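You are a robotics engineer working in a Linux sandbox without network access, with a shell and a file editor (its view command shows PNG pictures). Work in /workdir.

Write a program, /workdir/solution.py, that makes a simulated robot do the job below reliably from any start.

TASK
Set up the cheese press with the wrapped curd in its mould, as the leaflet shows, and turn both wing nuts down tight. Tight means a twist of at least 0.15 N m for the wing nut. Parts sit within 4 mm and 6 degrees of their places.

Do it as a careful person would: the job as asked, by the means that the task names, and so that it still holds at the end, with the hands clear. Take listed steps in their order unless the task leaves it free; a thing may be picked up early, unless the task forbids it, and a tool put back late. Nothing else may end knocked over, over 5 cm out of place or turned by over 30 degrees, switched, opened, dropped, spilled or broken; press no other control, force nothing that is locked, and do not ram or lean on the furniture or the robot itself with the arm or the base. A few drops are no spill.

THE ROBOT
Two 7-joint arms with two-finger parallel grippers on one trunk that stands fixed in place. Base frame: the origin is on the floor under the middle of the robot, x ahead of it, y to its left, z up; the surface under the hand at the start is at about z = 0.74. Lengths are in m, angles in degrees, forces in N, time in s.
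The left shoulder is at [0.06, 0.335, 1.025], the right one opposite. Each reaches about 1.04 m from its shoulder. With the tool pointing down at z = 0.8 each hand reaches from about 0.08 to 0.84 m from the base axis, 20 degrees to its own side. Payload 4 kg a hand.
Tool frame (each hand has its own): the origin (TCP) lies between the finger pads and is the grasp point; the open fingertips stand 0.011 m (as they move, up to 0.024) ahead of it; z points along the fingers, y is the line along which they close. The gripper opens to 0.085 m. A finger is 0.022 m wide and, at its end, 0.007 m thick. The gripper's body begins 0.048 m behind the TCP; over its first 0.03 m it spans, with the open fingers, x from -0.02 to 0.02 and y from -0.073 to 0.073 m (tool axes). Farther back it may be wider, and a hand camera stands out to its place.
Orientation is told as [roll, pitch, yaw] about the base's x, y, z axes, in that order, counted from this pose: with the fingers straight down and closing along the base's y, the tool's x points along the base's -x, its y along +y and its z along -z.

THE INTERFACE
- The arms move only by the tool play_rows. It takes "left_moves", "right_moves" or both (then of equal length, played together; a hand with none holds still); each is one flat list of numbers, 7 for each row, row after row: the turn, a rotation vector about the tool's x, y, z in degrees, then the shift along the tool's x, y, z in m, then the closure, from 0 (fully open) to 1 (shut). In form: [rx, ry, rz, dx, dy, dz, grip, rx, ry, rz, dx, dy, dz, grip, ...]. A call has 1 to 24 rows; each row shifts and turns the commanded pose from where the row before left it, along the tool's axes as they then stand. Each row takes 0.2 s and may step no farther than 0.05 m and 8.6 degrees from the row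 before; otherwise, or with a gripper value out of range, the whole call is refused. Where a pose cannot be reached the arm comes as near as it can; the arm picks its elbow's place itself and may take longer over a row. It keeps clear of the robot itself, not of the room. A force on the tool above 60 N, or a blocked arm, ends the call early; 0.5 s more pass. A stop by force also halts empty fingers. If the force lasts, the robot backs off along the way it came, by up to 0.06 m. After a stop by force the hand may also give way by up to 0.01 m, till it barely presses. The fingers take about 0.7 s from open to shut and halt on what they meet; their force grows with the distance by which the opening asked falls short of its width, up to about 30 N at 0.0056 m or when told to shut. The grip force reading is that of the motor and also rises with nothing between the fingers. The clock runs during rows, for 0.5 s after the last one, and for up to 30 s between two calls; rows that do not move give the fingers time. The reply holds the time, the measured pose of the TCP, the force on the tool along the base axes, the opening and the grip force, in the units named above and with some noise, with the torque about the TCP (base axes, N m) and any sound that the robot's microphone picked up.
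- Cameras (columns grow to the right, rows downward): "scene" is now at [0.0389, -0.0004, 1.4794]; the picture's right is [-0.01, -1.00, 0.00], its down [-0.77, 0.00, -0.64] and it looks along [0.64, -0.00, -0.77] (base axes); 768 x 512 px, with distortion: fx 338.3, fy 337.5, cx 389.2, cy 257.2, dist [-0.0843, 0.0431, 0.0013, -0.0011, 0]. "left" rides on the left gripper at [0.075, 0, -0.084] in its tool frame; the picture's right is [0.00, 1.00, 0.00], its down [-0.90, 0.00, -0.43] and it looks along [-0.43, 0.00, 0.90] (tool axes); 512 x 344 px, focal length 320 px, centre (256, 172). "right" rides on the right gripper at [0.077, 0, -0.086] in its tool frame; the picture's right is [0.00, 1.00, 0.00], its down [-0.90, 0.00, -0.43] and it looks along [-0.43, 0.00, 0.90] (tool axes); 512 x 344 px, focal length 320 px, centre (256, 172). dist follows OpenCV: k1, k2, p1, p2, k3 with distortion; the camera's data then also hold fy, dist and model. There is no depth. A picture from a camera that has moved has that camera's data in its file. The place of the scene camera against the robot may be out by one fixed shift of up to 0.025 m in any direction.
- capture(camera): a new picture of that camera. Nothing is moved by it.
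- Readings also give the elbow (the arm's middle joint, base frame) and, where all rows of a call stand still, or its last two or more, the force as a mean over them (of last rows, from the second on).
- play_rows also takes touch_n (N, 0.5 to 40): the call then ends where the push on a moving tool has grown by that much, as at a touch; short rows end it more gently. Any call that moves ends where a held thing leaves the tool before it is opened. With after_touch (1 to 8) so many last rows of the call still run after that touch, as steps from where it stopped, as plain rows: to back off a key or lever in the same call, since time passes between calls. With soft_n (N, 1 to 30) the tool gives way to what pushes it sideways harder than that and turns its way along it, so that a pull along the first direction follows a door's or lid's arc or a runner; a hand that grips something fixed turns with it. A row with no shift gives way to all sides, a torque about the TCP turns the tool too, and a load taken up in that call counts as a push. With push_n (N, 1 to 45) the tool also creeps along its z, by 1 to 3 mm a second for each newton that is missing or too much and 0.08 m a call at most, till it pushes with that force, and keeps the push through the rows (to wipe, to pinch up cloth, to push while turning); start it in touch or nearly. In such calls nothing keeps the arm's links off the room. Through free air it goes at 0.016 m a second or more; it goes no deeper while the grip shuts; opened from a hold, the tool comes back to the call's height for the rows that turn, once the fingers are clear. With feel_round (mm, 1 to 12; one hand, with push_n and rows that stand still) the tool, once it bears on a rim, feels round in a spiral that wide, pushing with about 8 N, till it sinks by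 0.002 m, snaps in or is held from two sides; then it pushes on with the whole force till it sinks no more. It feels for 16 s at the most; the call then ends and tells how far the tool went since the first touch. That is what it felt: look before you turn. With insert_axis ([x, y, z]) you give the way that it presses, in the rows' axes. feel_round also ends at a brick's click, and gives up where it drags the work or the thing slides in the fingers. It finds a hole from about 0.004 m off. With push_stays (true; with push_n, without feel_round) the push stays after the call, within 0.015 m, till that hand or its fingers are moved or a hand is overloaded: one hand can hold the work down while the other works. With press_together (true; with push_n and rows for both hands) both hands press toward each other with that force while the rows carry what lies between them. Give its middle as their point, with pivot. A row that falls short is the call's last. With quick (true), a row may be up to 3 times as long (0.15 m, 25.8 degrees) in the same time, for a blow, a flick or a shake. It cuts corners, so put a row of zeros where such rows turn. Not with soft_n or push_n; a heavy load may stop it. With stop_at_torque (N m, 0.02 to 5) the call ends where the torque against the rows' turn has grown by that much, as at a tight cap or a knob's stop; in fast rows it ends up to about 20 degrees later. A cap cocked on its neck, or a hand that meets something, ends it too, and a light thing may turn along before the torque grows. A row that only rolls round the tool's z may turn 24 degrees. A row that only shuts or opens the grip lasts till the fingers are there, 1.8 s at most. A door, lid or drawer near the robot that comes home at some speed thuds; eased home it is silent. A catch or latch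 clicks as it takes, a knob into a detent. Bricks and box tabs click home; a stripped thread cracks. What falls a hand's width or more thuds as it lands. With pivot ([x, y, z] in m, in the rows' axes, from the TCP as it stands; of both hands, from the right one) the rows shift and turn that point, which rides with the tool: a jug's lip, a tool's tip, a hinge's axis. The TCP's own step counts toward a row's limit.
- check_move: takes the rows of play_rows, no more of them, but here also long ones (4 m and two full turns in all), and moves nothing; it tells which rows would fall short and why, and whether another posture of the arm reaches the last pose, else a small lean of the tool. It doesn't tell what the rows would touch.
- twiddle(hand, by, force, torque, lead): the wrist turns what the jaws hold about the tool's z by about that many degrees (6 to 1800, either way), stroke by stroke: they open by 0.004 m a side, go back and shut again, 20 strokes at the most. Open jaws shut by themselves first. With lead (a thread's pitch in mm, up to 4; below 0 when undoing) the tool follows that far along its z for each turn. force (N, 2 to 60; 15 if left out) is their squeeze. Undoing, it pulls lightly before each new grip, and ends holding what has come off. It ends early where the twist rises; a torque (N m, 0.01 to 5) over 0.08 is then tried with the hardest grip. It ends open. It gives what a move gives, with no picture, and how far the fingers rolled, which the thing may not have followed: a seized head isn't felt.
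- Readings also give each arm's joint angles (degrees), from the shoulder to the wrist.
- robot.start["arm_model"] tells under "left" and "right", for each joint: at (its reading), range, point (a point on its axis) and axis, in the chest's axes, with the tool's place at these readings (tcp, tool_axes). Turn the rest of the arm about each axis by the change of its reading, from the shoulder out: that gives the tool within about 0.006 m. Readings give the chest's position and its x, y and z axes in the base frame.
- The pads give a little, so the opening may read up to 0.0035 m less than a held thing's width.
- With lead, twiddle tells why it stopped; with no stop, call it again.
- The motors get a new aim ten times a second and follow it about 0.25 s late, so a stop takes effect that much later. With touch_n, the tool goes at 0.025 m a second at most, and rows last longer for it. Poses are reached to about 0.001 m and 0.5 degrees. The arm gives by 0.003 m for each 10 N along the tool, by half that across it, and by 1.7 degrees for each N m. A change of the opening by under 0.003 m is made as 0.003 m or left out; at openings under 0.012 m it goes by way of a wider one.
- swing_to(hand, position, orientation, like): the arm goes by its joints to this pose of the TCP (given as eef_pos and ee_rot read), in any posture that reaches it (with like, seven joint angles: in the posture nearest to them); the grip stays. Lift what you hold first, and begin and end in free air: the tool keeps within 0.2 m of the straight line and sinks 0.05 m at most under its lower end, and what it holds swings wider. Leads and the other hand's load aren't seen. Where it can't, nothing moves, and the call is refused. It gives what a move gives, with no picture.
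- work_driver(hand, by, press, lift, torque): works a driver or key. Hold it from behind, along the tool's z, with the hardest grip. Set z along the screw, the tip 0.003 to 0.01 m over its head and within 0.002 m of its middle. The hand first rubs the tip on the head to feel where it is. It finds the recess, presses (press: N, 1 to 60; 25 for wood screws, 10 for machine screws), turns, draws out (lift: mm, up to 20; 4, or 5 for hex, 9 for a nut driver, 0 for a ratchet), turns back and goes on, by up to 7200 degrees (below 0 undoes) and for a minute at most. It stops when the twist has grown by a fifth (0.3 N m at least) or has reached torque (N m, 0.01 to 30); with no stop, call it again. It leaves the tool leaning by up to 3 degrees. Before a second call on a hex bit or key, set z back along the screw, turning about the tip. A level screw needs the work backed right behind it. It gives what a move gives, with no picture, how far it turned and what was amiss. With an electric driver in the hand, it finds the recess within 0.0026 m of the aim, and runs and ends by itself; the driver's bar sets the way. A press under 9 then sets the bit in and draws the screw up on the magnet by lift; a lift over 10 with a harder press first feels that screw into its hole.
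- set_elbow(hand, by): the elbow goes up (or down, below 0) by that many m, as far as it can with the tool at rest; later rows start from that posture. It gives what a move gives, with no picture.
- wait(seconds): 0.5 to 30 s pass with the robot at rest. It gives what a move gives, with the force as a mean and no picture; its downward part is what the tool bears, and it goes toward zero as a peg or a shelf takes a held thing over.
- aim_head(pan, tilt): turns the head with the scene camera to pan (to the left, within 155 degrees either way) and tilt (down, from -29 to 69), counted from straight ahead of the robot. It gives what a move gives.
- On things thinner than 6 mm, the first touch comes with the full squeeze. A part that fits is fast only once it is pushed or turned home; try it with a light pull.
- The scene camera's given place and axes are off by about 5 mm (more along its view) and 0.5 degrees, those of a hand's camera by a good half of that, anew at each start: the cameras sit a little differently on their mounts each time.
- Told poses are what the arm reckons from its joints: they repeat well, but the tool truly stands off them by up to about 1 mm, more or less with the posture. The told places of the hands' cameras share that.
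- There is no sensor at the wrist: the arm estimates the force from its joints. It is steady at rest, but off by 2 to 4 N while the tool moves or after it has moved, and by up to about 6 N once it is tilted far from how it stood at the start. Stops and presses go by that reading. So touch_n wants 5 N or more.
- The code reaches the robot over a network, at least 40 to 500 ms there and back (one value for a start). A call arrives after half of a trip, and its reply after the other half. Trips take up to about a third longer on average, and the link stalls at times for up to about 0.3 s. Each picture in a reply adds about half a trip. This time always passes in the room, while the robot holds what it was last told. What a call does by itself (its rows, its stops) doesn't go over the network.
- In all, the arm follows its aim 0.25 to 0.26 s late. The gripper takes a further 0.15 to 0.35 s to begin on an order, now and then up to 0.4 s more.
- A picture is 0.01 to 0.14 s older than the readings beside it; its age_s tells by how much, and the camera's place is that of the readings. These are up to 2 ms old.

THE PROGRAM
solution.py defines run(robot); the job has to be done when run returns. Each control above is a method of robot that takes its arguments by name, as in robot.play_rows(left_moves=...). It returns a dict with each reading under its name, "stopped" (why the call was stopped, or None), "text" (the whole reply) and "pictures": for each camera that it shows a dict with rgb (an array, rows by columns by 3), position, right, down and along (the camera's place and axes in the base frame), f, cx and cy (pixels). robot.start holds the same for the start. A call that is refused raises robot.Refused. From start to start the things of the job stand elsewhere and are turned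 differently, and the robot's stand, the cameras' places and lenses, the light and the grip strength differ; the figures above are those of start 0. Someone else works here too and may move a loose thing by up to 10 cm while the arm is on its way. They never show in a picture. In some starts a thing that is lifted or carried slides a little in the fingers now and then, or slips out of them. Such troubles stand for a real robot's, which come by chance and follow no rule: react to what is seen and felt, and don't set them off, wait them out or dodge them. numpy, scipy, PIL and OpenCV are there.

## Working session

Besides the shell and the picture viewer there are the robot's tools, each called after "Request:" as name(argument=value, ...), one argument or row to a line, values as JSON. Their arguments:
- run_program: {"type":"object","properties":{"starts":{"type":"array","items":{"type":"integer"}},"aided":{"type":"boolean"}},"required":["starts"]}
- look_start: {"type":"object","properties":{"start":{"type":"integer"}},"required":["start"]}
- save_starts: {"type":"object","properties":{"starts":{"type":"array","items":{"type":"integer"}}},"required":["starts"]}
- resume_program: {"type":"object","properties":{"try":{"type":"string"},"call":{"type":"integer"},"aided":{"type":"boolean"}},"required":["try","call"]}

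Start 0 reads:
clock: 0.0
left_eef_pos: [0.4275, 0.1698, 1.0644]
left_ee_rot: [0.0, 0.0, 0.0]
left_contact_force: [0.0, 0.0, 0.0]
left_torque: [0.0, 0.0, 0.0]
left_gripper_width: 0.0851
left_gripper_force: 0.0
left_joint angles: [-4.4, 16.1, -37.0, 87.7, 9.8, 79.5, 146.7]
left_elbow: [0.1731, 0.345, 1.43]
right_eef_pos: [0.5272, -0.3395, 1.0116]
right_ee_rot: [0.0, 0.0, -0.1]
right_contact_force: [0.0, 0.0, 0.0]
right_torque: [0.0, 0.0, 0.0]
right_gripper_width: 0.0851
right_gripper_force: 0.1
right_joint angles: [-38.4, 39.2, -68.7, 81.9, 36.4, 83.2, 150.0]
right_elbow: [0.259, -0.4999, 1.3551]
chest position: [-0.0, 0.0, 1.0248]
chest axes: [[1.0, -0.0004, 0.0], [0.0004, 1.0, 0.0], [0.0, 0.0, 1.0]]
head pan, tilt: [-0.3, 50.4]
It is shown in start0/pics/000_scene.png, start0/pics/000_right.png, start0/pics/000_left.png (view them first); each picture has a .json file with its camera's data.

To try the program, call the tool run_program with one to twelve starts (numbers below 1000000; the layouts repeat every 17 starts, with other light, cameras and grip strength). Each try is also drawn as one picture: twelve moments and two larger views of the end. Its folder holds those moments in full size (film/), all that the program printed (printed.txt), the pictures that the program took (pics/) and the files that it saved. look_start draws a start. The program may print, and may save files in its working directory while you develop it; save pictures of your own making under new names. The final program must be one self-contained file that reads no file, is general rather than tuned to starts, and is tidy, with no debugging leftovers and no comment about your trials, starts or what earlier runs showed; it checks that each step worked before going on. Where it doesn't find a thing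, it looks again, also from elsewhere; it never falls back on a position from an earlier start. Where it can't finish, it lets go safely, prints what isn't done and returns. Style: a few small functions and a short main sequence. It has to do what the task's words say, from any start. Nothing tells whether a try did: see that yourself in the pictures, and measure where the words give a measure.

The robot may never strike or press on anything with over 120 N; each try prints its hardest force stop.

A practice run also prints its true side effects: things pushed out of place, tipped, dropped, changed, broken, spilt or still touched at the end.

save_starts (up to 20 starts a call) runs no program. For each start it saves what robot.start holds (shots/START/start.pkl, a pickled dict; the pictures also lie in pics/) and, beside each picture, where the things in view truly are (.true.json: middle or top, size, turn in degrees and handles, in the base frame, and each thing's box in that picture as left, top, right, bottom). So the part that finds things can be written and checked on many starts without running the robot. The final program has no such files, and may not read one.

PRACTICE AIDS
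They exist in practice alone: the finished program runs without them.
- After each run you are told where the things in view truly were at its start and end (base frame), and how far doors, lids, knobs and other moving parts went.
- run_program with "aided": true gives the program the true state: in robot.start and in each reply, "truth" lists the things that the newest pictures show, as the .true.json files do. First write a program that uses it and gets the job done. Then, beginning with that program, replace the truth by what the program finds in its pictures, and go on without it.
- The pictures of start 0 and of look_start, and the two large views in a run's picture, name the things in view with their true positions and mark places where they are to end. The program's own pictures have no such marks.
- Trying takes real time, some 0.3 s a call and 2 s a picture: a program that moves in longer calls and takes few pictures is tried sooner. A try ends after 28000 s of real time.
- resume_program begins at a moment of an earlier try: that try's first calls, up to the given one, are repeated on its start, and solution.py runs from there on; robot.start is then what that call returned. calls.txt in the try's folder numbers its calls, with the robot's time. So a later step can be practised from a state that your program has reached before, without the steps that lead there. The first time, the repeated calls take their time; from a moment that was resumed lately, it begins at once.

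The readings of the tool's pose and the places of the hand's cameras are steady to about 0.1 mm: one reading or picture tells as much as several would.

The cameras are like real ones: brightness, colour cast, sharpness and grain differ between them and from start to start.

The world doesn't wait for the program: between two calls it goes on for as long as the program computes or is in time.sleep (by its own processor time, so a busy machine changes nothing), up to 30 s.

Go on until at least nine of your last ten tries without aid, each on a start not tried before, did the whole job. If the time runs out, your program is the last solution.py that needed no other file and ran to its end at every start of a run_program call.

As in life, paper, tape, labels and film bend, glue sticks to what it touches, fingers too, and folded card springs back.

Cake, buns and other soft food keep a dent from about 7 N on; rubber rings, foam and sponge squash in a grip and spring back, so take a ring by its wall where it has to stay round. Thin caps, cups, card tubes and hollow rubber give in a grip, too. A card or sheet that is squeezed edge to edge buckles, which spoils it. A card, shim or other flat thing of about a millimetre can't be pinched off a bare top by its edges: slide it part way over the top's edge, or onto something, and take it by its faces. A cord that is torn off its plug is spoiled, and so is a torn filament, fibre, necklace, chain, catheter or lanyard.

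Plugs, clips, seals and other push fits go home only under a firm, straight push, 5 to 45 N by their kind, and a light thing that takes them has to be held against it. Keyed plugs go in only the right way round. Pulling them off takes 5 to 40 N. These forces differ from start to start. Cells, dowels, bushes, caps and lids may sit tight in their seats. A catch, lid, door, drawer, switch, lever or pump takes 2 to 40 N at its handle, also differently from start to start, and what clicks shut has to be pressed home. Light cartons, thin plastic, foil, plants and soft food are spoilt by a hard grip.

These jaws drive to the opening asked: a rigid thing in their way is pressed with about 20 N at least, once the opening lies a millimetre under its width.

```bash
cd /workdir; ls -laR . | head -50; cat start0/pics/*.json; nproc; free -g
```

```text
.:
total 16
drwxr-xr-x  4 agent agent 4096 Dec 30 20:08 .
drwxr-xr-x 22 root  root  4096 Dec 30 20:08 ..
drwxr-xr-x  2 agent agent 4096 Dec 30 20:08 pics
drwxr-xr-x  3 agent agent 4096 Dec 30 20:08 start0

./pics:
total 8
drwxr-xr-x 2 agent agent 4096 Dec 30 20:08 .
drwxr-xr-x 4 agent agent 4096 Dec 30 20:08 ..

./start0:
total 12
drwxr-xr-x 3 agent agent 4096 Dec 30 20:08 .
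drwxr-xr-x 4 agent agent 4096 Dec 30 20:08 ..
drwxr-xr-x 2 agent agent 4096 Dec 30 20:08 pics

./start0/pics:
total 1052
drwxr-xr-x 2 agent agent   4096 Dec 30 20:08 .
drwxr-xr-x 3 agent agent   4096 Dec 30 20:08 ..
-rw-r--r-- 1 agent agent    193 Jan  1  1970 000_left.json
-rw-r--r-- 1 agent agent 234510 Jan  1  1970 000_left.png
-rw-r--r-- 1 agent agent    196 Jan  1  1970 000_right.json
-rw-r--r-- 1 agent agent 260211 Jan  1  1970 000_right.png
-rw-r--r-- 1 agent agent    276 Jan  1  1970 000_scene.json
-rw-r--r-- 1 agent agent 554399 Jan  1  1970 000_scene.png
{"position": [0.3525, 0.1696, 1.1479], "right": [-0.0004, 1.0, -0.0], "down": [0.9027, 0.0003, 0.4303], "along": [0.4303, 0.0002, -0.9027], "f": 320.5, "cx": 256.0, "cy": 172.0, "age_s": 0.034}{"position": [0.4499, -0.3398, 1.0979], "right": [0.0016, 1.0, -0.0001], "down": [0.903, -0.0014, 0.4298], "along": [0.4298, -0.0007, -0.903], "f": 320.5, "cx": 256.0, "cy": 172.0, "age_s": 0.032}{"position": [0.0389, -0.0004, 1.4794], "right": [-0.0053, -1.0, 0.0], "down": [-0.7705, 0.0041, -0.6374], "along": [0.6374, -0.0034, -0.7705], "f": 338.3, "cx": 389.2, "cy": 257.2, "fy": 337.5, "dist": [-0.0843, 0.0431, 0.0013, -0.0011, 0], "model": "radial", "age_s": 0.029}2
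               total        used        free      shared  buff/cache   available
Mem:               3           0           3           0           0           3
Swap:              0           0           0
```

View /workdir/start0/pics/000_scene.png

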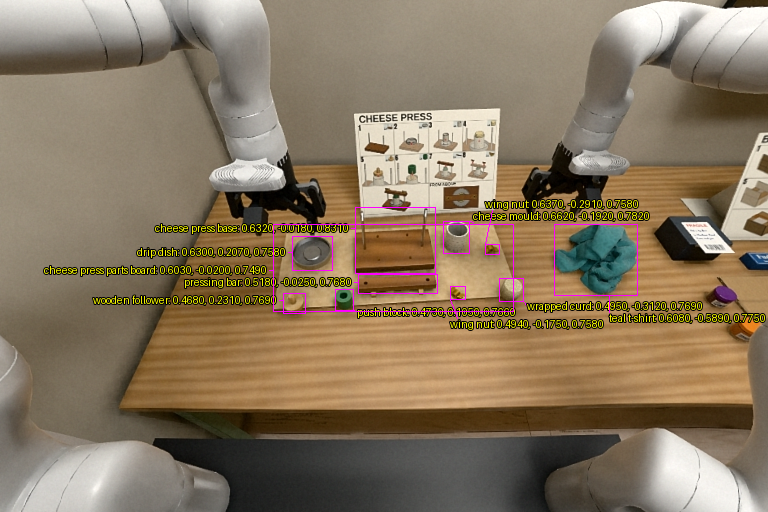

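View /workdir/start0/pics/000_right.png

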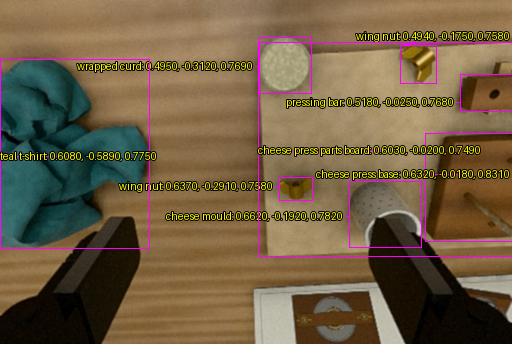

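View /workdir/start0/pics/000_left.png

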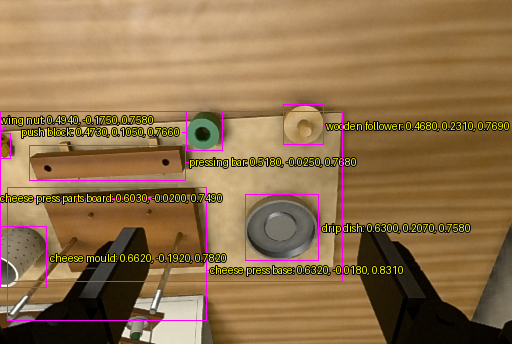

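Request:
save_starts(
  starts=[0,1,2,3,4,5,6,7,8,9,10,11,12,13,14,15,16],
)

```text
shots/0: start.pkl, pics/000_scene.true.json, pics/000_right.true.json, pics/000_left.true.json
shots/1: start.pkl, pics/000_scene.true.json, pics/000_right.true.json, pics/000_left.true.json
shots/2: start.pkl, pics/000_scene.true.json, pics/000_right.true.json, pics/000_left.true.json
shots/3: start.pkl, pics/000_scene.true.json, pics/000_right.true.json, pics/000_left.true.json
shots/4: start.pkl, pics/000_scene.true.json, pics/000_right.true.json, pics/000_left.true.json
shots/5: start.pkl, pics/000_scene.true.json, pics/000_right.true.json, pics/000_left.true.json
shots/6: start.pkl, pics/000_scene.true.json, pics/000_right.true.json, pics/000_left.true.json
shots/7: start.pkl, pics/000_scene.true.json, pics/000_right.true.json, pics/000_left.true.json
shots/8: start.pkl, pics/000_scene.true.json, pics/000_right.true.json, pics/000_left.true.json
shots/9: start.pkl, pics/000_scene.true.json, pics/000_right.true.json, pics/000_left.true.json
shots/10: start.pkl, pics/000_scene.true.json, pics/000_right.true.json, pics/000_left.true.json
shots/11: start.pkl, pics/000_scene.true.json, pics/000_right.true.json, pics/000_left.true.json
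shots/12: start.pkl, pics/000_scene.true.json, pics/000_right.true.json, pics/000_left.true.json
shots/13: start.pkl, pics/000_scene.true.json, pics/000_right.true.json, pics/000_left.true.json
shots/14: start.pkl, pics/000_scene.true.json, pics/000_right.true.json, pics/000_left.true.json
shots/15: start.pkl, pics/000_scene.true.json, pics/000_right.true.json, pics/000_left.true.json
shots/16: start.pkl, pics/000_scene.true.json, pics/000_right.true.json, pics/000_left.true.json
```

```bash
cd /workdir; ls -R shots | head -40; python3 -c "
import numpy, scipy, cv2, PIL, sys
print(sys.version, numpy.__version__, scipy.__version__, cv2.__version__, PIL.__version__)"; pip list 2>/dev/null
```

```text
shots:
0
1
10
11
12
13
14
15
16
2
3
4
5
6
7
8
9

shots/0:
pics
start.pkl

shots/0/pics:
000_left.json
000_left.png
000_left.true.json
000_right.json
000_right.png
000_right.true.json
000_scene.json
000_scene.png
000_scene.true.json

shots/1:
pics
start.pkl

shots/1/pics:
000_left.json
3.13.15 (main, Aug  5 2026, 12:25:43) [GCC 15.3.0] 2.3.5 1.16.1 4.12.0 12.3.0
```

```bash
cd /workdir; cat shots/0/pics/000_scene.true.json; echo; python3 -c "
import pickle
s=pickle.load(open('shots/0/start.pkl','rb'))
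for k,v in s.items():
    if k=='pictures':
        for c,p in v.items(): print(c,{a:(b if a!='rgb' else b.shape) for a,b in p.items()})
    else: print(k,':',v)
"
python3 -c "
import cv2,numpy as np
ims=[cv2.imread(f'shots/{i}/pics/000_scene.png') for i in range(17)]
for j in range(3):
    sub=ims[j*6:(j+1)*6]
    while len(sub)<6: sub.append(np.zeros_like(ims[0]))
    cv2.imwrite(f'/tmp/m{j}.png',np.vstack([np.hstack(sub[0:2]),np.hstack(sub[2:4]),np.hstack(sub[4:6])]))
a=ims[0][100:320,260:540]
cv2.imwrite('/tmp/a.png',cv2.resize(a,None,fx=5,fy=5,interpolation=cv2.INTER_CUBIC))
"
```

```text
{"time_s": 0.0, "things": [{"name": "cheese press base", "centre": [0.632, -0.018, 0.831], "size": [0.21, 0.13, 0.164], "yaw": -87.0, "tilt": 0, "foot_top_z": [0.749, 0.913], "box": [355, 207, 435, 273]}, {"name": "drip dish", "centre": [0.63, 0.207, 0.758], "size": [0.108, 0.108, 0.018], "yaw": -87.0, "tilt": 0, "foot_top_z": [0.749, 0.767], "box": [292, 236, 332, 270]}, {"name": "cheese mould", "centre": [0.662, -0.192, 0.782], "size": [0.059, 0.059, 0.066], "yaw": -87.0, "tilt": 0, "foot_top_z": [0.749, 0.815], "box": [443, 221, 469, 253]}, {"name": "wrapped curd", "centre": [0.495, -0.312, 0.769], "size": [0.049, 0.049, 0.04], "yaw": -176.0, "tilt": 0, "foot_top_z": [0.749, 0.789], "box": [499, 278, 523, 301]}, {"name": "wooden follower", "centre": [0.468, 0.231, 0.769], "size": [0.05, 0.05, 0.04], "yaw": -164.0, "tilt": 0, "foot_top_z": [0.749, 0.789], "box": [283, 293, 305, 313]}, {"name": "push block", "centre": [0.473, 0.105, 0.766], "size": [0.04, 0.04, 0.034], "yaw": -175.0, "tilt": 0, "foot_top_z": [0.749, 0.783], "box": [335, 289, 353, 310]}, {"name": "pressing bar", "centre": [0.518, -0.025, 0.768], "size": [0.196, 0.032, 0.018], "yaw": -87.0, "tilt": 0, "foot_top_z":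 [0.759, 0.777], "box": [358, 274, 437, 293]}, {"name": "wing nut", "centre": [0.494, -0.175, 0.758], "size": [0.04, 0.018, 0.023], "yaw": 42.0, "tilt": 90, "foot_top_z": [0.749, 0.767], "box": [450, 286, 465, 299]}, {"name": "wing nut", "centre": [0.637, -0.291, 0.758], "size": [0.04, 0.018, 0.023], "yaw": -81.0, "tilt": 90, "foot_top_z": [0.749, 0.767], "box": [485, 244, 499, 254]}, {"name": "teal t-shirt", "centre": [0.608, -0.589, 0.775], "corners": [[0.66, -0.675, 0.799], [0.705, -0.592, 0.771], [0.591, -0.466, 0.745], [0.494, -0.559, 0.743]], "top_z": 0.843, "own_corners": [[0.633, -0.649, 0.741], [0.586, -0.599, 0.741], [0.619, -0.483, 0.741], [0.648, -0.565, 0.741]], "lies_open": 0.17, "neck": [0.63, -0.573, 0.817], "box": [554, 224, 637, 295]}, {"name": "cheese press parts board", "centre": [0.603, -0.02, 0.749], "size": [0.62, 0.26, 0.019], "yaw": -87.0, "tilt": 0, "foot_top_z": [0.74, 0.759], "box": [273, 224, 513, 311]}]}
stopped : None
text : clock: 0.0
left_eef_pos: [0.4275, 0.1698, 1.0644]
left_ee_rot: [0.0, 0.0, 0.0]
left_contact_force: [0.0, 0.0, 0.0]
left_torque: [0.0, 0.0, 0.0]
left_gripper_width: 0.0851
left_gripper_force: 0.0
left_joint angles: [-4.4, 16.1, -37.0, 87.7, 9.8, 79.5, 146.7]
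left_elbow: [0.1731, 0.345, 1.43]
right_eef_pos: [0.5272, -0.3395, 1.0116]
right_ee_rot: [0.0, 0.0, -0.1]
right_contact_force: [0.0, 0.0, 0.0]
right_torque: [0.0, 0.0, 0.0]
right_gripper_width: 0.0851
right_gripper_force: 0.1
right_joint angles: [-38.4, 39.2, -68.7, 81.9, 36.4, 83.2, 150.0]
right_elbow: [0.259, -0.4999, 1.3551]
chest position: [-0.0, 0.0, 1.0248]
chest axes: [[1.0, -0.0004, 0.0], [0.0004, 1.0, 0.0], [0.0, 0.0, 1.0]]
head pan, tilt: [-0.3, 50.4]
clock : 0.0
left_eef_pos : [0.4275, 0.1698, 1.0644]
left_ee_rot : [0.0, 0.0, 0.0]
left_contact_force : [0.0, 0.0, 0.0]
left_torque : [0.0, 0.0, 0.0]
left_gripper_width : 0.0851
left_gripper_force : 0.0
left_joint angles : [-4.4, 16.1, -37.0, 87.7, 9.8, 79.5, 146.7]
left_elbow : [0.1731, 0.345, 1.43]
right_eef_pos : [0.5272, -0.3395, 1.0116]
right_ee_rot : [0.0, 0.0, -0.1]
right_contact_force : [0.0, 0.0, 0.0]
right_torque : [0.0, 0.0, 0.0]
right_gripper_width : 0.0851
right_gripper_force : 0.1
right_joint angles : [-38.4, 39.2, -68.7, 81.9, 36.4, 83.2, 150.0]
right_elbow : [0.259, -0.4999, 1.3551]
chest position : [-0.0, 0.0, 1.0248]
chest axes : [[1.0, -0.0004, 0.0], [0.0004, 1.0, 0.0], [0.0, 0.0, 1.0]]
head pan, tilt : [-0.3, 50.4]
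scene {'position': array([ 3.8900e-02, -4.0000e-04,  1.4794e+00]), 'right': array([-0.0053, -1.    ,  0.    ]), 'down': array([-0.7705,  0.0041, -0.6374]), 'along': array([ 0.6374, -0.0034, -0.7705]), 'f': 338.3, 'cx': 389.2, 'cy': 257.2, 'fy': 337.5, 'dist': array([-0.0843,  0.0431,  0.0013, -0.0011,  0.    ]), 'model': 'radial', 'age_s': 0.029, 'rgb': (512, 768, 3)}
right {'position': array([ 0.4499, -0.3398,  1.0979]), 'right': array([ 1.6e-03,  1.0e+00, -1.0e-04]), 'down': array([ 0.903 , -0.0014,  0.4298]), 'along': array([ 4.298e-01, -7.000e-04, -9.030e-01]), 'f': 320.5, 'cx': 256.0, 'cy': 172.0, 'age_s': 0.032, 'rgb': (344, 512, 3)}
left {'position': array([0.3525, 0.1696, 1.1479]), 'right': array([-4.e-04,  1.e+00, -0.e+00]), 'down': array([9.027e-01, 3.000e-04, 4.303e-01]), 'along': array([ 4.303e-01,  2.000e-04, -9.027e-01]), 'f': 320.5, 'cx': 256.0, 'cy': 172.0, 'age_s': 0.034, 'rgb': (344, 512, 3)}
arm_model : {'left': {'at': [-4.42, 16.14, -37.02, 87.66, 9.82, 79.45, 146.66], 'range': [[-175.0, 175.0], [-126.0, 126.0], [-175.0, 175.0], [2.0, 145.0], [-175.0, 175.0], [-117.0, 117.0], [-175.0, 175.0]], 'point': [[0.06, 0.33, -0.1284], [0.0596, 0.3354, 0.0], [0.1174, 0.3462, 0.2021], [0.1724, 0.3454, 0.4052], [0.3404, 0.2275, 0.3683], [0.4273, 0.1701, 0.349], [0.4274, 0.17, 0.1815]], 'axis': [[0.0, 0.0, -1.0], [-0.077, 0.997, 0.0], [0.2771, 0.0214, 0.9606], [0.5152, 0.8406, -0.1674], [0.8217, -0.5399, -0.1825], [0.5492, 0.8357, 0.0003], [0.0006, -0.0001, -1.0]], 'slides': [False, False, False, False, False, False, False], 'tcp': [0.4275, 0.1699, 0.0395], 'tool_axes': [[-1.0, -0.0005, -0.0006], [-0.0005, 1.0, -0.0001], [0.0006, -0.0001, -1.0]]}, 'right': {'at': [-38.36, 39.21, -68.66, 81.88, 36.37, 83.22, 150.04], 'range': [[-175.0, 175.0], [-126.0, 126.0], [-175.0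, 175.0], [2.0, 145.0], [-175.0, 175.0], [-117.0, 117.0], [-175.0, 175.0]], 'point': [[0.06, -0.33, -0.1284], [0.0567, -0.3342, 0.0], [0.157, -0.4217, 0.163], [0.2591, -0.4996, 0.3298], [0.4364, -0.3919, 0.3089], [0.5275, -0.3394, 0.2964], [0.5274, -0.3393, 0.1289]], 'axis': [[0.0, 0.0, 1.0], [0.6206, 0.7841, 0.0], [-0.4957, 0.3923, -0.7749], [-0.3401, 0.7333, 0.5888], [-0.8612, -0.4944, 0.1183], [-0.4979, 0.8672, -0.0001], [0.0002, 0.0003, 1.0]], 'slides': [False, False, False, False, False, False, False], 'tcp': [0.5274, -0.3393, -0.0131], 'tool_axes': [[-1.0, 0.0017, 0.0001], [0.0017, 1.0, -0.0003], [-0.0002, -0.0003, -1.0]]}}
```

View /tmp/a.png

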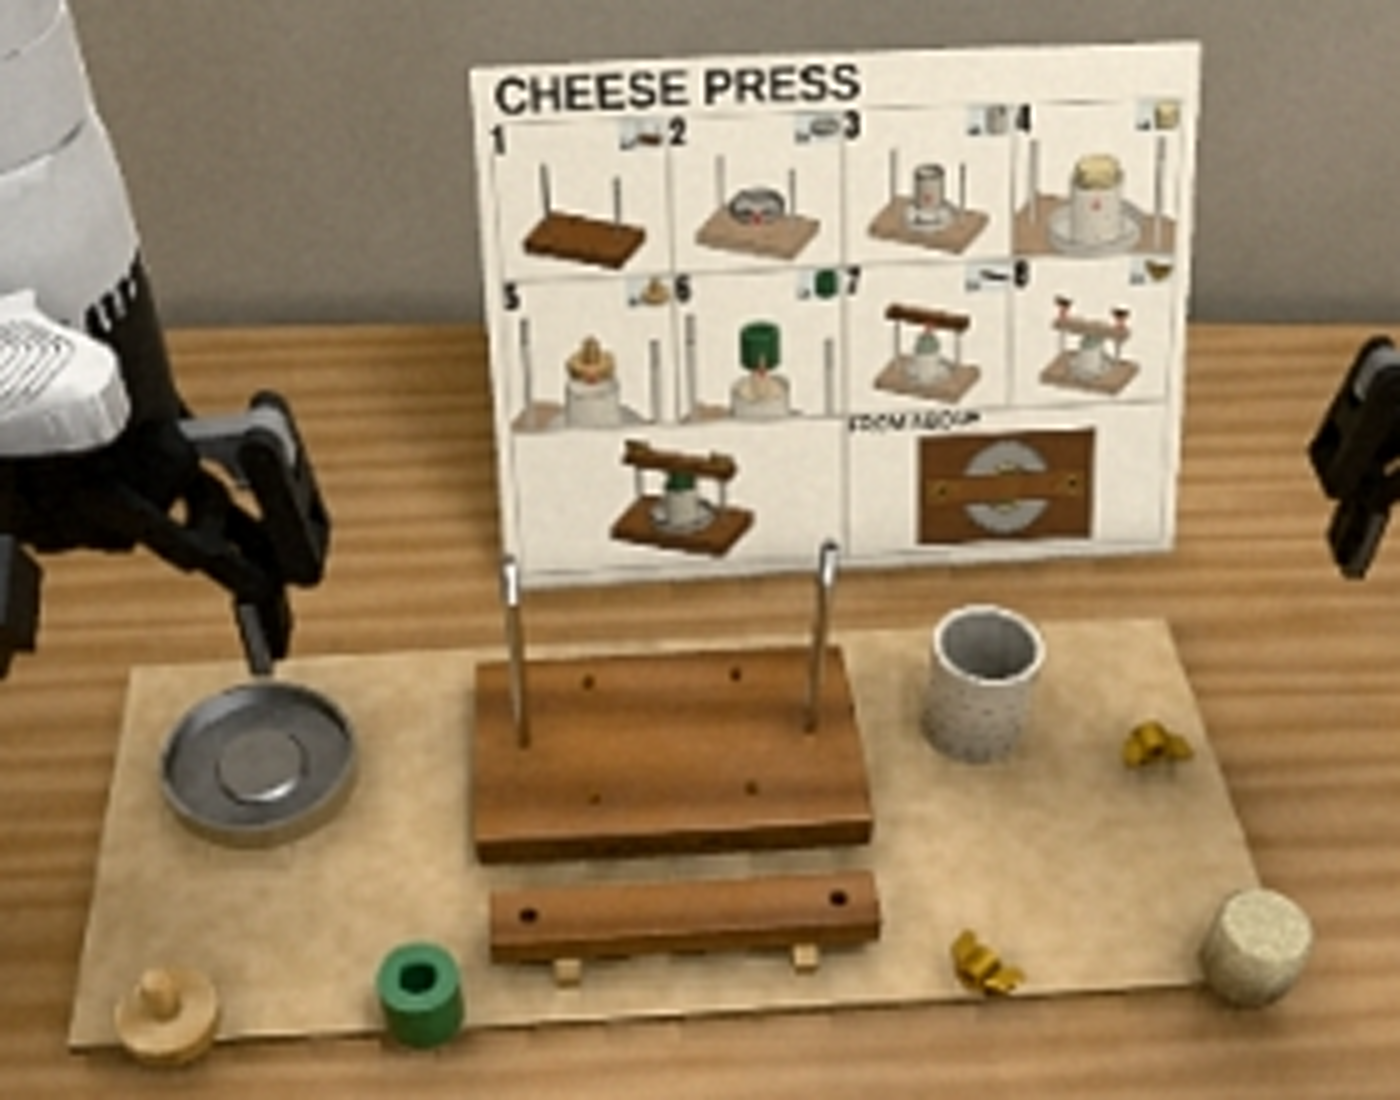

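View /tmp/m0.png

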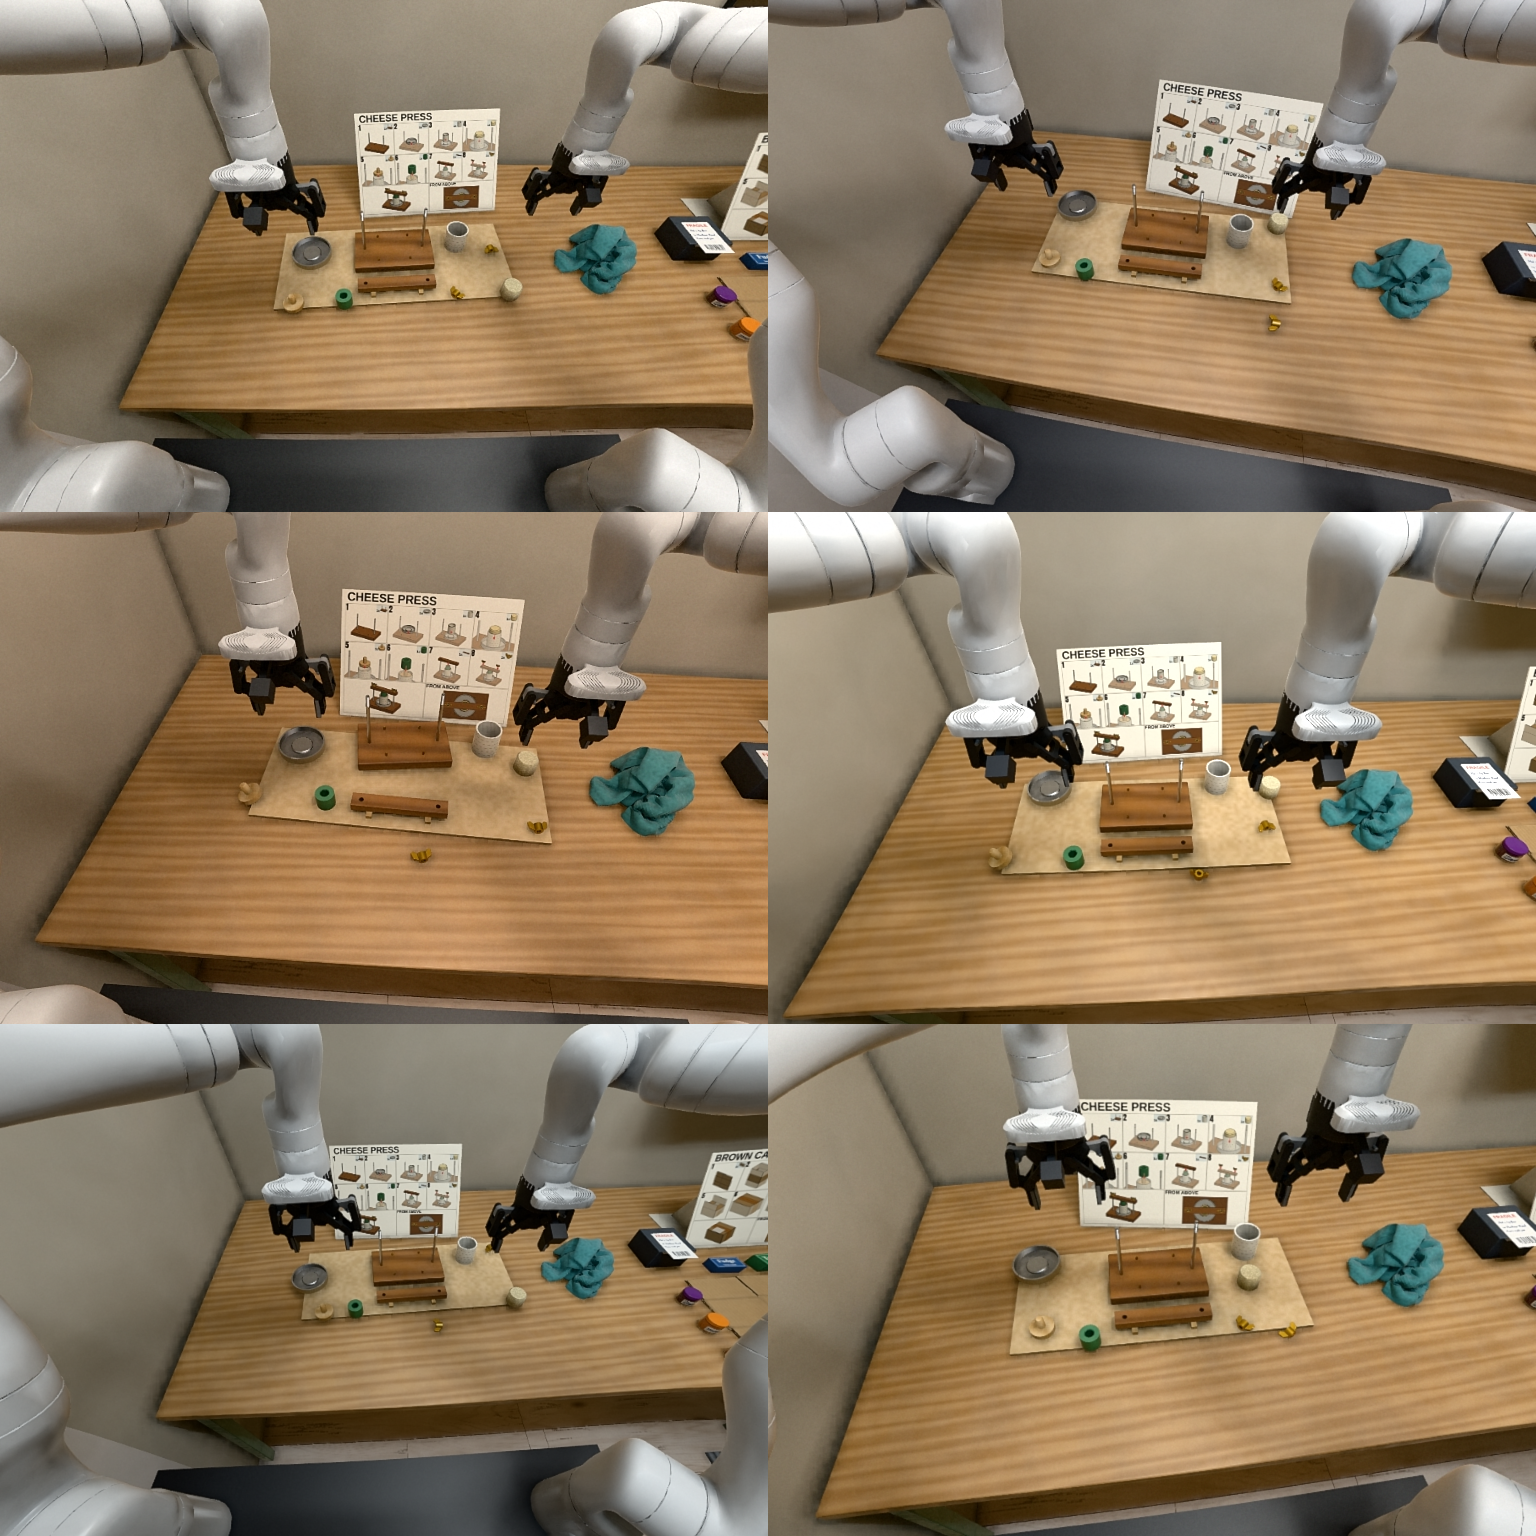

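```bash
cd /workdir; python3 -c "
import json,pickle
for i in range(17):
    t=json.load(open(f'shots/{i}/pics/000_scene.true.json'))['things']
    s=pickle.load(open(f'shots/{i}/start.pkl','rb'))
    print('---',i,s['left_eef_pos'],s['left_ee_rot'],s['right_eef_pos'],s['head pan, tilt'], s['pictures']['scene']['f'], s['chest position'], s['chest axes'][0])
    for o in t:
        if o['name'] in ('cheese press base','drip dish','cheese mould','wrapped curd','wooden follower','push block','pressing bar','wing nut','cheese press parts board'):
            print('  ',o['name'][-12:],o['centre'],o['size'] if i<2 or 'nut' in o['name'] else '',o['yaw'],o['tilt'],o['foot_top_z'])
" > /tmp/t.txt; head -c 9000 /tmp/t.txt; python3 -c "
import json
import collections
c=collections.defaultdict(set)
for i in range(17):
    for o in json.load(open(f'/workdir/shots/{i}/pics/000_scene.true.json'))['things']:
        c[o['name']].add((tuple(o.get('size',[])),o.get('tilt'),tuple(o.get('foot_top_z',[]))))
for k,v in c.items(): print(k,v)
"
```

```text
--- 0 [0.4275, 0.1698, 1.0644] [0.0, 0.0, 0.0] [0.5272, -0.3395, 1.0116] [-0.3, 50.4] 338.3 [-0.0, 0.0, 1.0248] [1.0, -0.0004, 0.0]
   e press base [0.632, -0.018, 0.831] [0.21, 0.13, 0.164] -87.0 0 [0.749, 0.913]
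   drip dish [0.63, 0.207, 0.758] [0.108, 0.108, 0.018] -87.0 0 [0.749, 0.767]
   cheese mould [0.662, -0.192, 0.782] [0.059, 0.059, 0.066] -87.0 0 [0.749, 0.815]
   wrapped curd [0.495, -0.312, 0.769] [0.049, 0.049, 0.04] -176.0 0 [0.749, 0.789]
   den follower [0.468, 0.231, 0.769] [0.05, 0.05, 0.04] -164.0 0 [0.749, 0.789]
   push block [0.473, 0.105, 0.766] [0.04, 0.04, 0.034] -175.0 0 [0.749, 0.783]
   pressing bar [0.518, -0.025, 0.768] [0.196, 0.032, 0.018] -87.0 0 [0.759, 0.777]
   wing nut [0.494, -0.175, 0.758] [0.04, 0.018, 0.023] 42.0 90 [0.749, 0.767]
   wing nut [0.637, -0.291, 0.758] [0.04, 0.018, 0.023] -81.0 90 [0.749, 0.767]
    parts board [0.603, -0.02, 0.749] [0.62, 0.26, 0.019] -87.0 0 [0.74, 0.759]
--- 1 [0.4723, 0.3335, 1.0352] [0.0, -0.1, 0.0] [0.5184, -0.1633, 1.016] [10.0, 52.0] 361.6 [0.0, -0.0001, 1.0249] [1.0, -0.0004, 0.0]
   e press base [0.645, 0.103, 0.831] [0.21, 0.13, 0.164] -89.0 0 [0.749, 0.913]
   drip dish [0.707, 0.36, 0.758] [0.108, 0.108, 0.018] 73.0 0 [0.749, 0.767]
   cheese mould [0.661, -0.08, 0.782] [0.059, 0.059, 0.066] 62.0 0 [0.749, 0.815]
   wrapped curd [0.719, -0.182, 0.769] [0.049, 0.049, 0.04] -88.0 0 [0.749, 0.789]
   den follower [0.517, 0.371, 0.769] [0.05, 0.05, 0.04] 6.0 0 [0.749, 0.789]
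   push block [0.495, 0.275, 0.766] [0.04, 0.04, 0.034] -171.0 0 [0.749, 0.783]
   pressing bar [0.53, 0.101, 0.768] [0.196, 0.032, 0.018] -89.0 0 [0.759, 0.777]
   wing nut [0.433, -0.168, 0.749] [0.04, 0.018, 0.023] 176.0 90 [0.74, 0.758]
   wing nut [0.53, -0.18, 0.758] [0.04, 0.018, 0.023] 48.0 90 [0.749, 0.767]
    parts board [0.615, 0.102, 0.749] [0.62, 0.26, 0.019] -89.0 0 [0.74, 0.759]
--- 2 [0.5134, 0.1785, 1.0319] [0.0, 0.0, 0.0] [0.4913, -0.2329, 1.0141] [3.4, 50.4] 414.9 [-0.0001, 0.0001, 1.0247] [1.0, -0.0004, 0.0]
   e press base [0.7, -0.001, 0.831]  96.0 0 [0.749, 0.913]
   drip dish [0.691, 0.235, 0.758]  -35.0 0 [0.749, 0.767]
   cheese mould [0.712, -0.192, 0.782]  142.0 0 [0.749, 0.815]
   wrapped curd [0.654, -0.277, 0.769]  -110.0 0 [0.749, 0.789]
   den follower [0.545, 0.323, 0.766]  73.0 18 [0.738, 0.794]
   push block [0.536, 0.155, 0.766]  -16.0 0 [0.749, 0.783]
   pressing bar [0.525, 0.001, 0.768]  -93.0 0 [0.759, 0.777]
   wing nut [0.423, -0.046, 0.749] [0.04, 0.018, 0.023] 107.0 90 [0.74, 0.758]
   wing nut [0.496, -0.279, 0.758] [0.04, 0.018, 0.023] 92.0 90 [0.749, 0.767]
    parts board [0.61, -0.003, 0.749]  -93.0 0 [0.74, 0.759]
--- 3 [0.4316, 0.1585, 1.0772] [0.0, 0.0, 0.0] [0.414, -0.2001, 1.0745] [-2.8, 45.7] 384.9 [0.0, 0.0, 1.0249] [1.0, -0.0004, 0.0]
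   e press base [0.63, 0.004, 0.831]  -90.0 0 [0.749, 0.913]
   drip dish [0.702, 0.243, 0.758]  104.0 0 [0.749, 0.767]
   cheese mould [0.698, -0.174, 0.782]  -170.0 0 [0.749, 0.815]
   wrapped curd [0.671, -0.301, 0.769]  43.0 0 [0.749, 0.789]
   den follower [0.504, 0.324, 0.766]  69.0 19 [0.737, 0.796]
   push block [0.492, 0.158, 0.766]  -14.0 0 [0.749, 0.783]
   pressing bar [0.515, 0.003, 0.768]  -90.0 0 [0.759, 0.777]
   wing nut [0.452, -0.103, 0.751] [0.04, 0.018, 0.023] 74.0 0 [0.74, 0.763]
   wing nut [0.562, -0.27, 0.758] [0.04, 0.018, 0.023] -80.0 90 [0.749, 0.767]
    parts board [0.6, 0.004, 0.749]  -90.0 0 [0.74, 0.759]
--- 4 [0.4518, 0.0852, 1.0848] [0.0, 0.0, 0.0] [0.4607, -0.2884, 1.052] [-3.0, 49.1] 312.7 [0.0, -0.0, 1.0248] [1.0, -0.0004, 0.0]
   e press base [0.687, -0.097, 0.831]  -88.0 0 [0.749, 0.913]
   drip dish [0.661, 0.198, 0.758]  54.0 0 [0.749, 0.767]
   cheese mould [0.724, -0.285, 0.782]  -165.0 0 [0.749, 0.815]
   wrapped curd [0.544, -0.393, 0.769]  -2.0 0 [0.749, 0.789]
   den follower [0.534, 0.144, 0.769]  169.0 0 [0.749, 0.789]
   push block [0.533, 0.057, 0.766]  63.0 0 [0.749, 0.783]
   pressing bar [0.572, -0.1, 0.768]  -88.0 0 [0.759, 0.777]
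   wing nut [0.478, -0.162, 0.749] [0.04, 0.018, 0.023] 175.0 90 [0.74, 0.758]
   wing nut [0.755, -0.377, 0.758] [0.04, 0.018, 0.023] -70.0 90 [0.749, 0.767]
    parts board [0.657, -0.097, 0.749]  -88.0 0 [0.74, 0.759]
--- 5 [0.5391, 0.0707, 1.0685] [0.0, -0.1, 0.0] [0.4683, -0.2767, 1.0987] [-6.9, 50.3] 417.1 [0.0, 0.0002, 1.0248] [1.0, -0.0004, 0.0]
   e press base [0.634, -0.074, 0.831]  -91.0 0 [0.749, 0.913]
   drip dish [0.704, 0.194, 0.758]  -22.0 0 [0.749, 0.767]
   cheese mould [0.693, -0.287, 0.782]  161.0 0 [0.749, 0.815]
   wrapped curd [0.596, -0.272, 0.769]  -106.0 0 [0.749, 0.789]
   den follower [0.527, 0.173, 0.769]  -71.0 0 [0.749, 0.789]
   push block [0.485, 0.075, 0.766]  25.0 0 [0.749, 0.783]
   pressing bar [0.519, -0.073, 0.768]  -91.0 0 [0.759, 0.777]
   wing nut [0.486, -0.234, 0.758] [0.04, 0.018, 0.023] 39.0 90 [0.749, 0.767]
   wing nut [0.463, -0.324, 0.749] [0.04, 0.018, 0.023] 116.0 89 [0.734, 0.764]
    parts board [0.604, -0.074, 0.749]  -91.0 0 [0.74, 0.759]
--- 6 [0.4881, 0.238, 1.0514] [0.0, 0.0, 0.0] [0.4171, -0.1945, 1.105] [-2.0, 51.2] 307.9 [-0.0001, -0.0001, 1.0247] [1.0, -0.0004, 0.0]
   e press base [0.628, 0.028, 0.831]  -90.0 0 [0.749, 0.913]
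   drip dish [0.664, 0.292, 0.758]  -72.0 0 [0.749, 0.767]
   cheese mould [0.727, -0.188, 0.782]  -166.0 0 [0.749, 0.815]
   wrapped curd [0.631, -0.251, 0.769]  -4.0 0 [0.749, 0.789]
   den follower [0.486, 0.312, 0.769]  163.0 0 [0.749, 0.789]
   push block [0.477, 0.211, 0.766]  139.0 0 [0.749, 0.783]
   pressing bar [0.513, 0.027, 0.768]  -90.0 0 [0.759, 0.777]
   wing nut [0.56, -0.131, 0.758] [0.04, 0.018, 0.023] 22.0 90 [0.749, 0.767]
   wing nut [0.553, -0.266, 0.758] [0.04, 0.018, 0.023] -121.0 90 [0.749, 0.767]
    parts board [0.598, 0.027, 0.749]  -90.0 0 [0.74, 0.759]
--- 7 [0.4734, 0.2667, 1.0191] [0.0, 0.0, 0.0] [0.4409, -0.1304, 1.0974] [-4.3, 49.8] 326.0 [-0.0001, 0.0001, 1.0246] [1.0, -0.0004, 0.0]
   e press base [0.656, -0.022, 0.83]  172.0 1 [0.746, 0.913]
   drip dish [0.65, 0.233, 0.758]  -94.0 0 [0.749, 0.767]
   cheese mould [0.662, 0.099, 0.782]  98.0 0 [0.749, 0.815]
   wrapped curd [0.653, -0.294, 0.769]  -27.0 0 [0.749, 0.789]
   den follower [0.543, 0.275, 0.769]  -94.0 0 [0.749, 0.789]
   push block [0.472, 0.275, 0.763]  104.0 22 [0.738, 0.789]
   pressing bar [0.509, 0.017, 0.768]  -94.0 0 [0.759, 0.777]
   wing nut [0.47, -0.116, 0.758] [0.04, 0.018, 0.023] -81.0 90 [0.743, 0.772]
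   wing nut [0.494, -0.289, 0.758] [0.04, 0.018, 0.023] -120.0 88 [0.742, 0.773]
    parts board [0.594, 0.011, 0.749]  -94.0 0 [0.74, 0.759]
--- 8 [0.4765, 0.2622, 1.0589] [0.0, 0.0, 0.0] [0.4903, -0.235, 1.0441] [-2.5, 52.1] 374.8 [0.0001, 0.0, 1.0248] [1.0, -0.0004, 0.0]
   e press base [0.652, 0.063, 0.831]  83.0 0 [0.749, 0.913]
   drip dish [0.636, 0.278, 0.758]  -168.0 0 [0.749, 0.767]
   cheese mould [0.735, -0.164, 0.782]  -72.0 0 [0.749, 0.815]
   wrapped curd [0.492, -0.243, 0.769]  -179.0 0 [0.749, 0.789]
   den follower [0.48, 0.313, 0.769]  -155.0 0 [0.749, 0.789]
   push block [0.506, 0.221, 0.766]  -26.0 0 [0.749, 0.783]
   pressing bar [0.512, 0.007, 0.768]  -86.0 0 [0.759, 0.777]
   wing nut [0.463, -0.086, 0.75] [0.04, 0.018, 0.023] -58.0 133 [0.735, 0.764]
   wing nut [0.731, -0.267, 0.758] [0.04, 0.018, 0.023] -145.0 90 [0.743, 0.772]
    parts board [0.597, 0.014, 0.749]  -86.0 0 [0.74, 0.759]
--- 9 [0.4471, 0.1069, 1.0645] [-0.1, 0.0, -0.1] [0.5219, -0.3489, 1.022] [3.4, 52.0] 377.1 [-0.0001, -0.0001, 1.0246] [1.0, -0.0004, 0.0]
   e press base [0.635, -0.04, 0.831]  -90.0 0 [0.749, 0.913]
   drip dish [0.65, 0.245, 0.758]  127.0 0 [0.749, 0.767]
   cheese mould [0.653, -0.202, 0.782]  -176.0 0 [0.749, 0.815]
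   wrapped curd [0.677, -0.344, 0.769]  -25.0 0 [0.749, 0.789]
   den follower [0.529, 0.12, 0.769]  169.0 0 [0.749, 0.789]
   push block [0.466, 0.257, 0.764]  -6.0 24 [0.739, 0.788]
   pressing bar [0.52, -0.04, 0.768]  -90.0 0 [0.759, 0.777]
   wing nut [0.456, -0.072, 0.749] [0.04, 0.018, 0.023] 174.0 90 [0.734, 0.763]
   wing nut [0.583, -0.248, 0.758] [0.04, 0.018, 0.023] 169.0 90 [0.743, 0.772]
    parts board [0.605, -0.04, 0.749]  -90.0 0 [0.74, 0.759]
--- 10 [0.436, 0.145, 1.0796] [-0.1, 0.0, -0.1] [0.4689, -0.2759, 1.0121] [-4.2, 51.2] 370.5 [-0.0, 0.0001, 1.0249] [1.0, -0.0004, 0.0]
   e press base [0.633, 0.022, 0.831]  88.0 0 [0.749, 0.913]
   drip dish [0.674, 0.232, 0.758]  14.0 0 [0.749, 0.767]
   cheese mould [0.747, -0.18, 0.78]  160.0 15 [0.738, 0.821]
   wrapped curd [0.586, -0.201, 0.769]  -134.0 0 [0.749, 0.789]
   den follower [0.518, 0.274, 0.769]  -118.0 0 [0.749, 0.789]
   push block [0.509, 0.152, 0.766]  5.0 0 [0.749, 0.783]
   pressing bar [0.521, 0.006, 0.768]  -91.0 0 [0.759, 0.777]
   wing nut [0.453, -0.074, 0.749] [0.04, 0.018, 0.023] 35.0 90 [0.74, 0.758]
   wing nut [0.481, -0.281, 0.758] [0.04, 0.018, 0.023] 122.0 90 [0.749, 0.767]
    parts board [0.606, 0.006, 0.749]  -91.0 0 [0.74, 0.759]
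--- 11 [0.4469, 0.1072, 1.0888] [0.0, 0.0, -0.1] [0.42cheese press base {((0.21, 0.13, 0.164), 1, (0.746, 0.913)), ((0.21, 0.13, 0.164), 0, (0.749, 0.913))}
drip dish {((0.108, 0.108, 0.018), 0, (0.749, 0.767)), ((0.108, 0.108, 0.018), 8, (0.737, 0.776))}
cheese mould {((0.059, 0.059, 0.066), 15, (0.738, 0.821)), ((0.059, 0.059, 0.066), 12, (0.739, 0.818)), ((0.059, 0.059, 0.066), 15, (0.737, 0.822)), ((0.059, 0.059, 0.066), 0, (0.749, 0.815))}
wrapped curd {((0.049, 0.049, 0.04), 19, (0.738, 0.794)), ((0.049, 0.049, 0.04), 0, (0.749, 0.789)), ((0.049, 0.049, 0.04), 25, (0.736, 0.798))}
wooden follower {((0.05, 0.05, 0.04), 17, (0.737, 0.795)), ((0.05, 0.05, 0.04), 22, (0.736, 0.799)), ((0.05, 0.05, 0.04), 0, (0.749, 0.789)), ((0.05, 0.05, 0.04), 17, (0.736, 0.796)), ((0.05, 0.05, 0.04), 18, (0.738, 0.794)), ((0.05, 0.05, 0.04), 19, (0.737, 0.796))}
push block {((0.04, 0.04, 0.034), 22, (0.738, 0.788)), ((0.04, 0.04, 0.034), 24, (0.739, 0.788)), ((0.04, 0.04, 0.034), 22, (0.738, 0.789)), ((0.04, 0.04, 0.034), 0, (0.749, 0.783))}
pressing bar {((0.196, 0.032, 0.018), 0, (0.759, 0.777))}
wing nut {((0.04, 0.018, 0.023), 0, (0.74, 0.763)), ((0.04, 0.018, 0.023), 90, (0.734, 0.763)), ((0.04, 0.018, 0.023), 133, (0.735, 0.764)), ((0.04, 0.018, 0.023), 90, (0.74, 0.758)), ((0.04, 0.018, 0.023), 90, (0.749, 0.767)), ((0.04, 0.018, 0.023), 90, (0.743, 0.772)), ((0.04, 0.018, 0.023), 89, (0.734, 0.764)), ((0.04, 0.018, 0.023), 88, (0.742, 0.773))}
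teal t-shirt {((), None, ())}
cheese press parts board {((0.62, 0.26, 0.019), 0, (0.74, 0.759))}
cheese press leaflet {((0.42, 0.193, 0.265), 0, (0.74, 1.005))}
```

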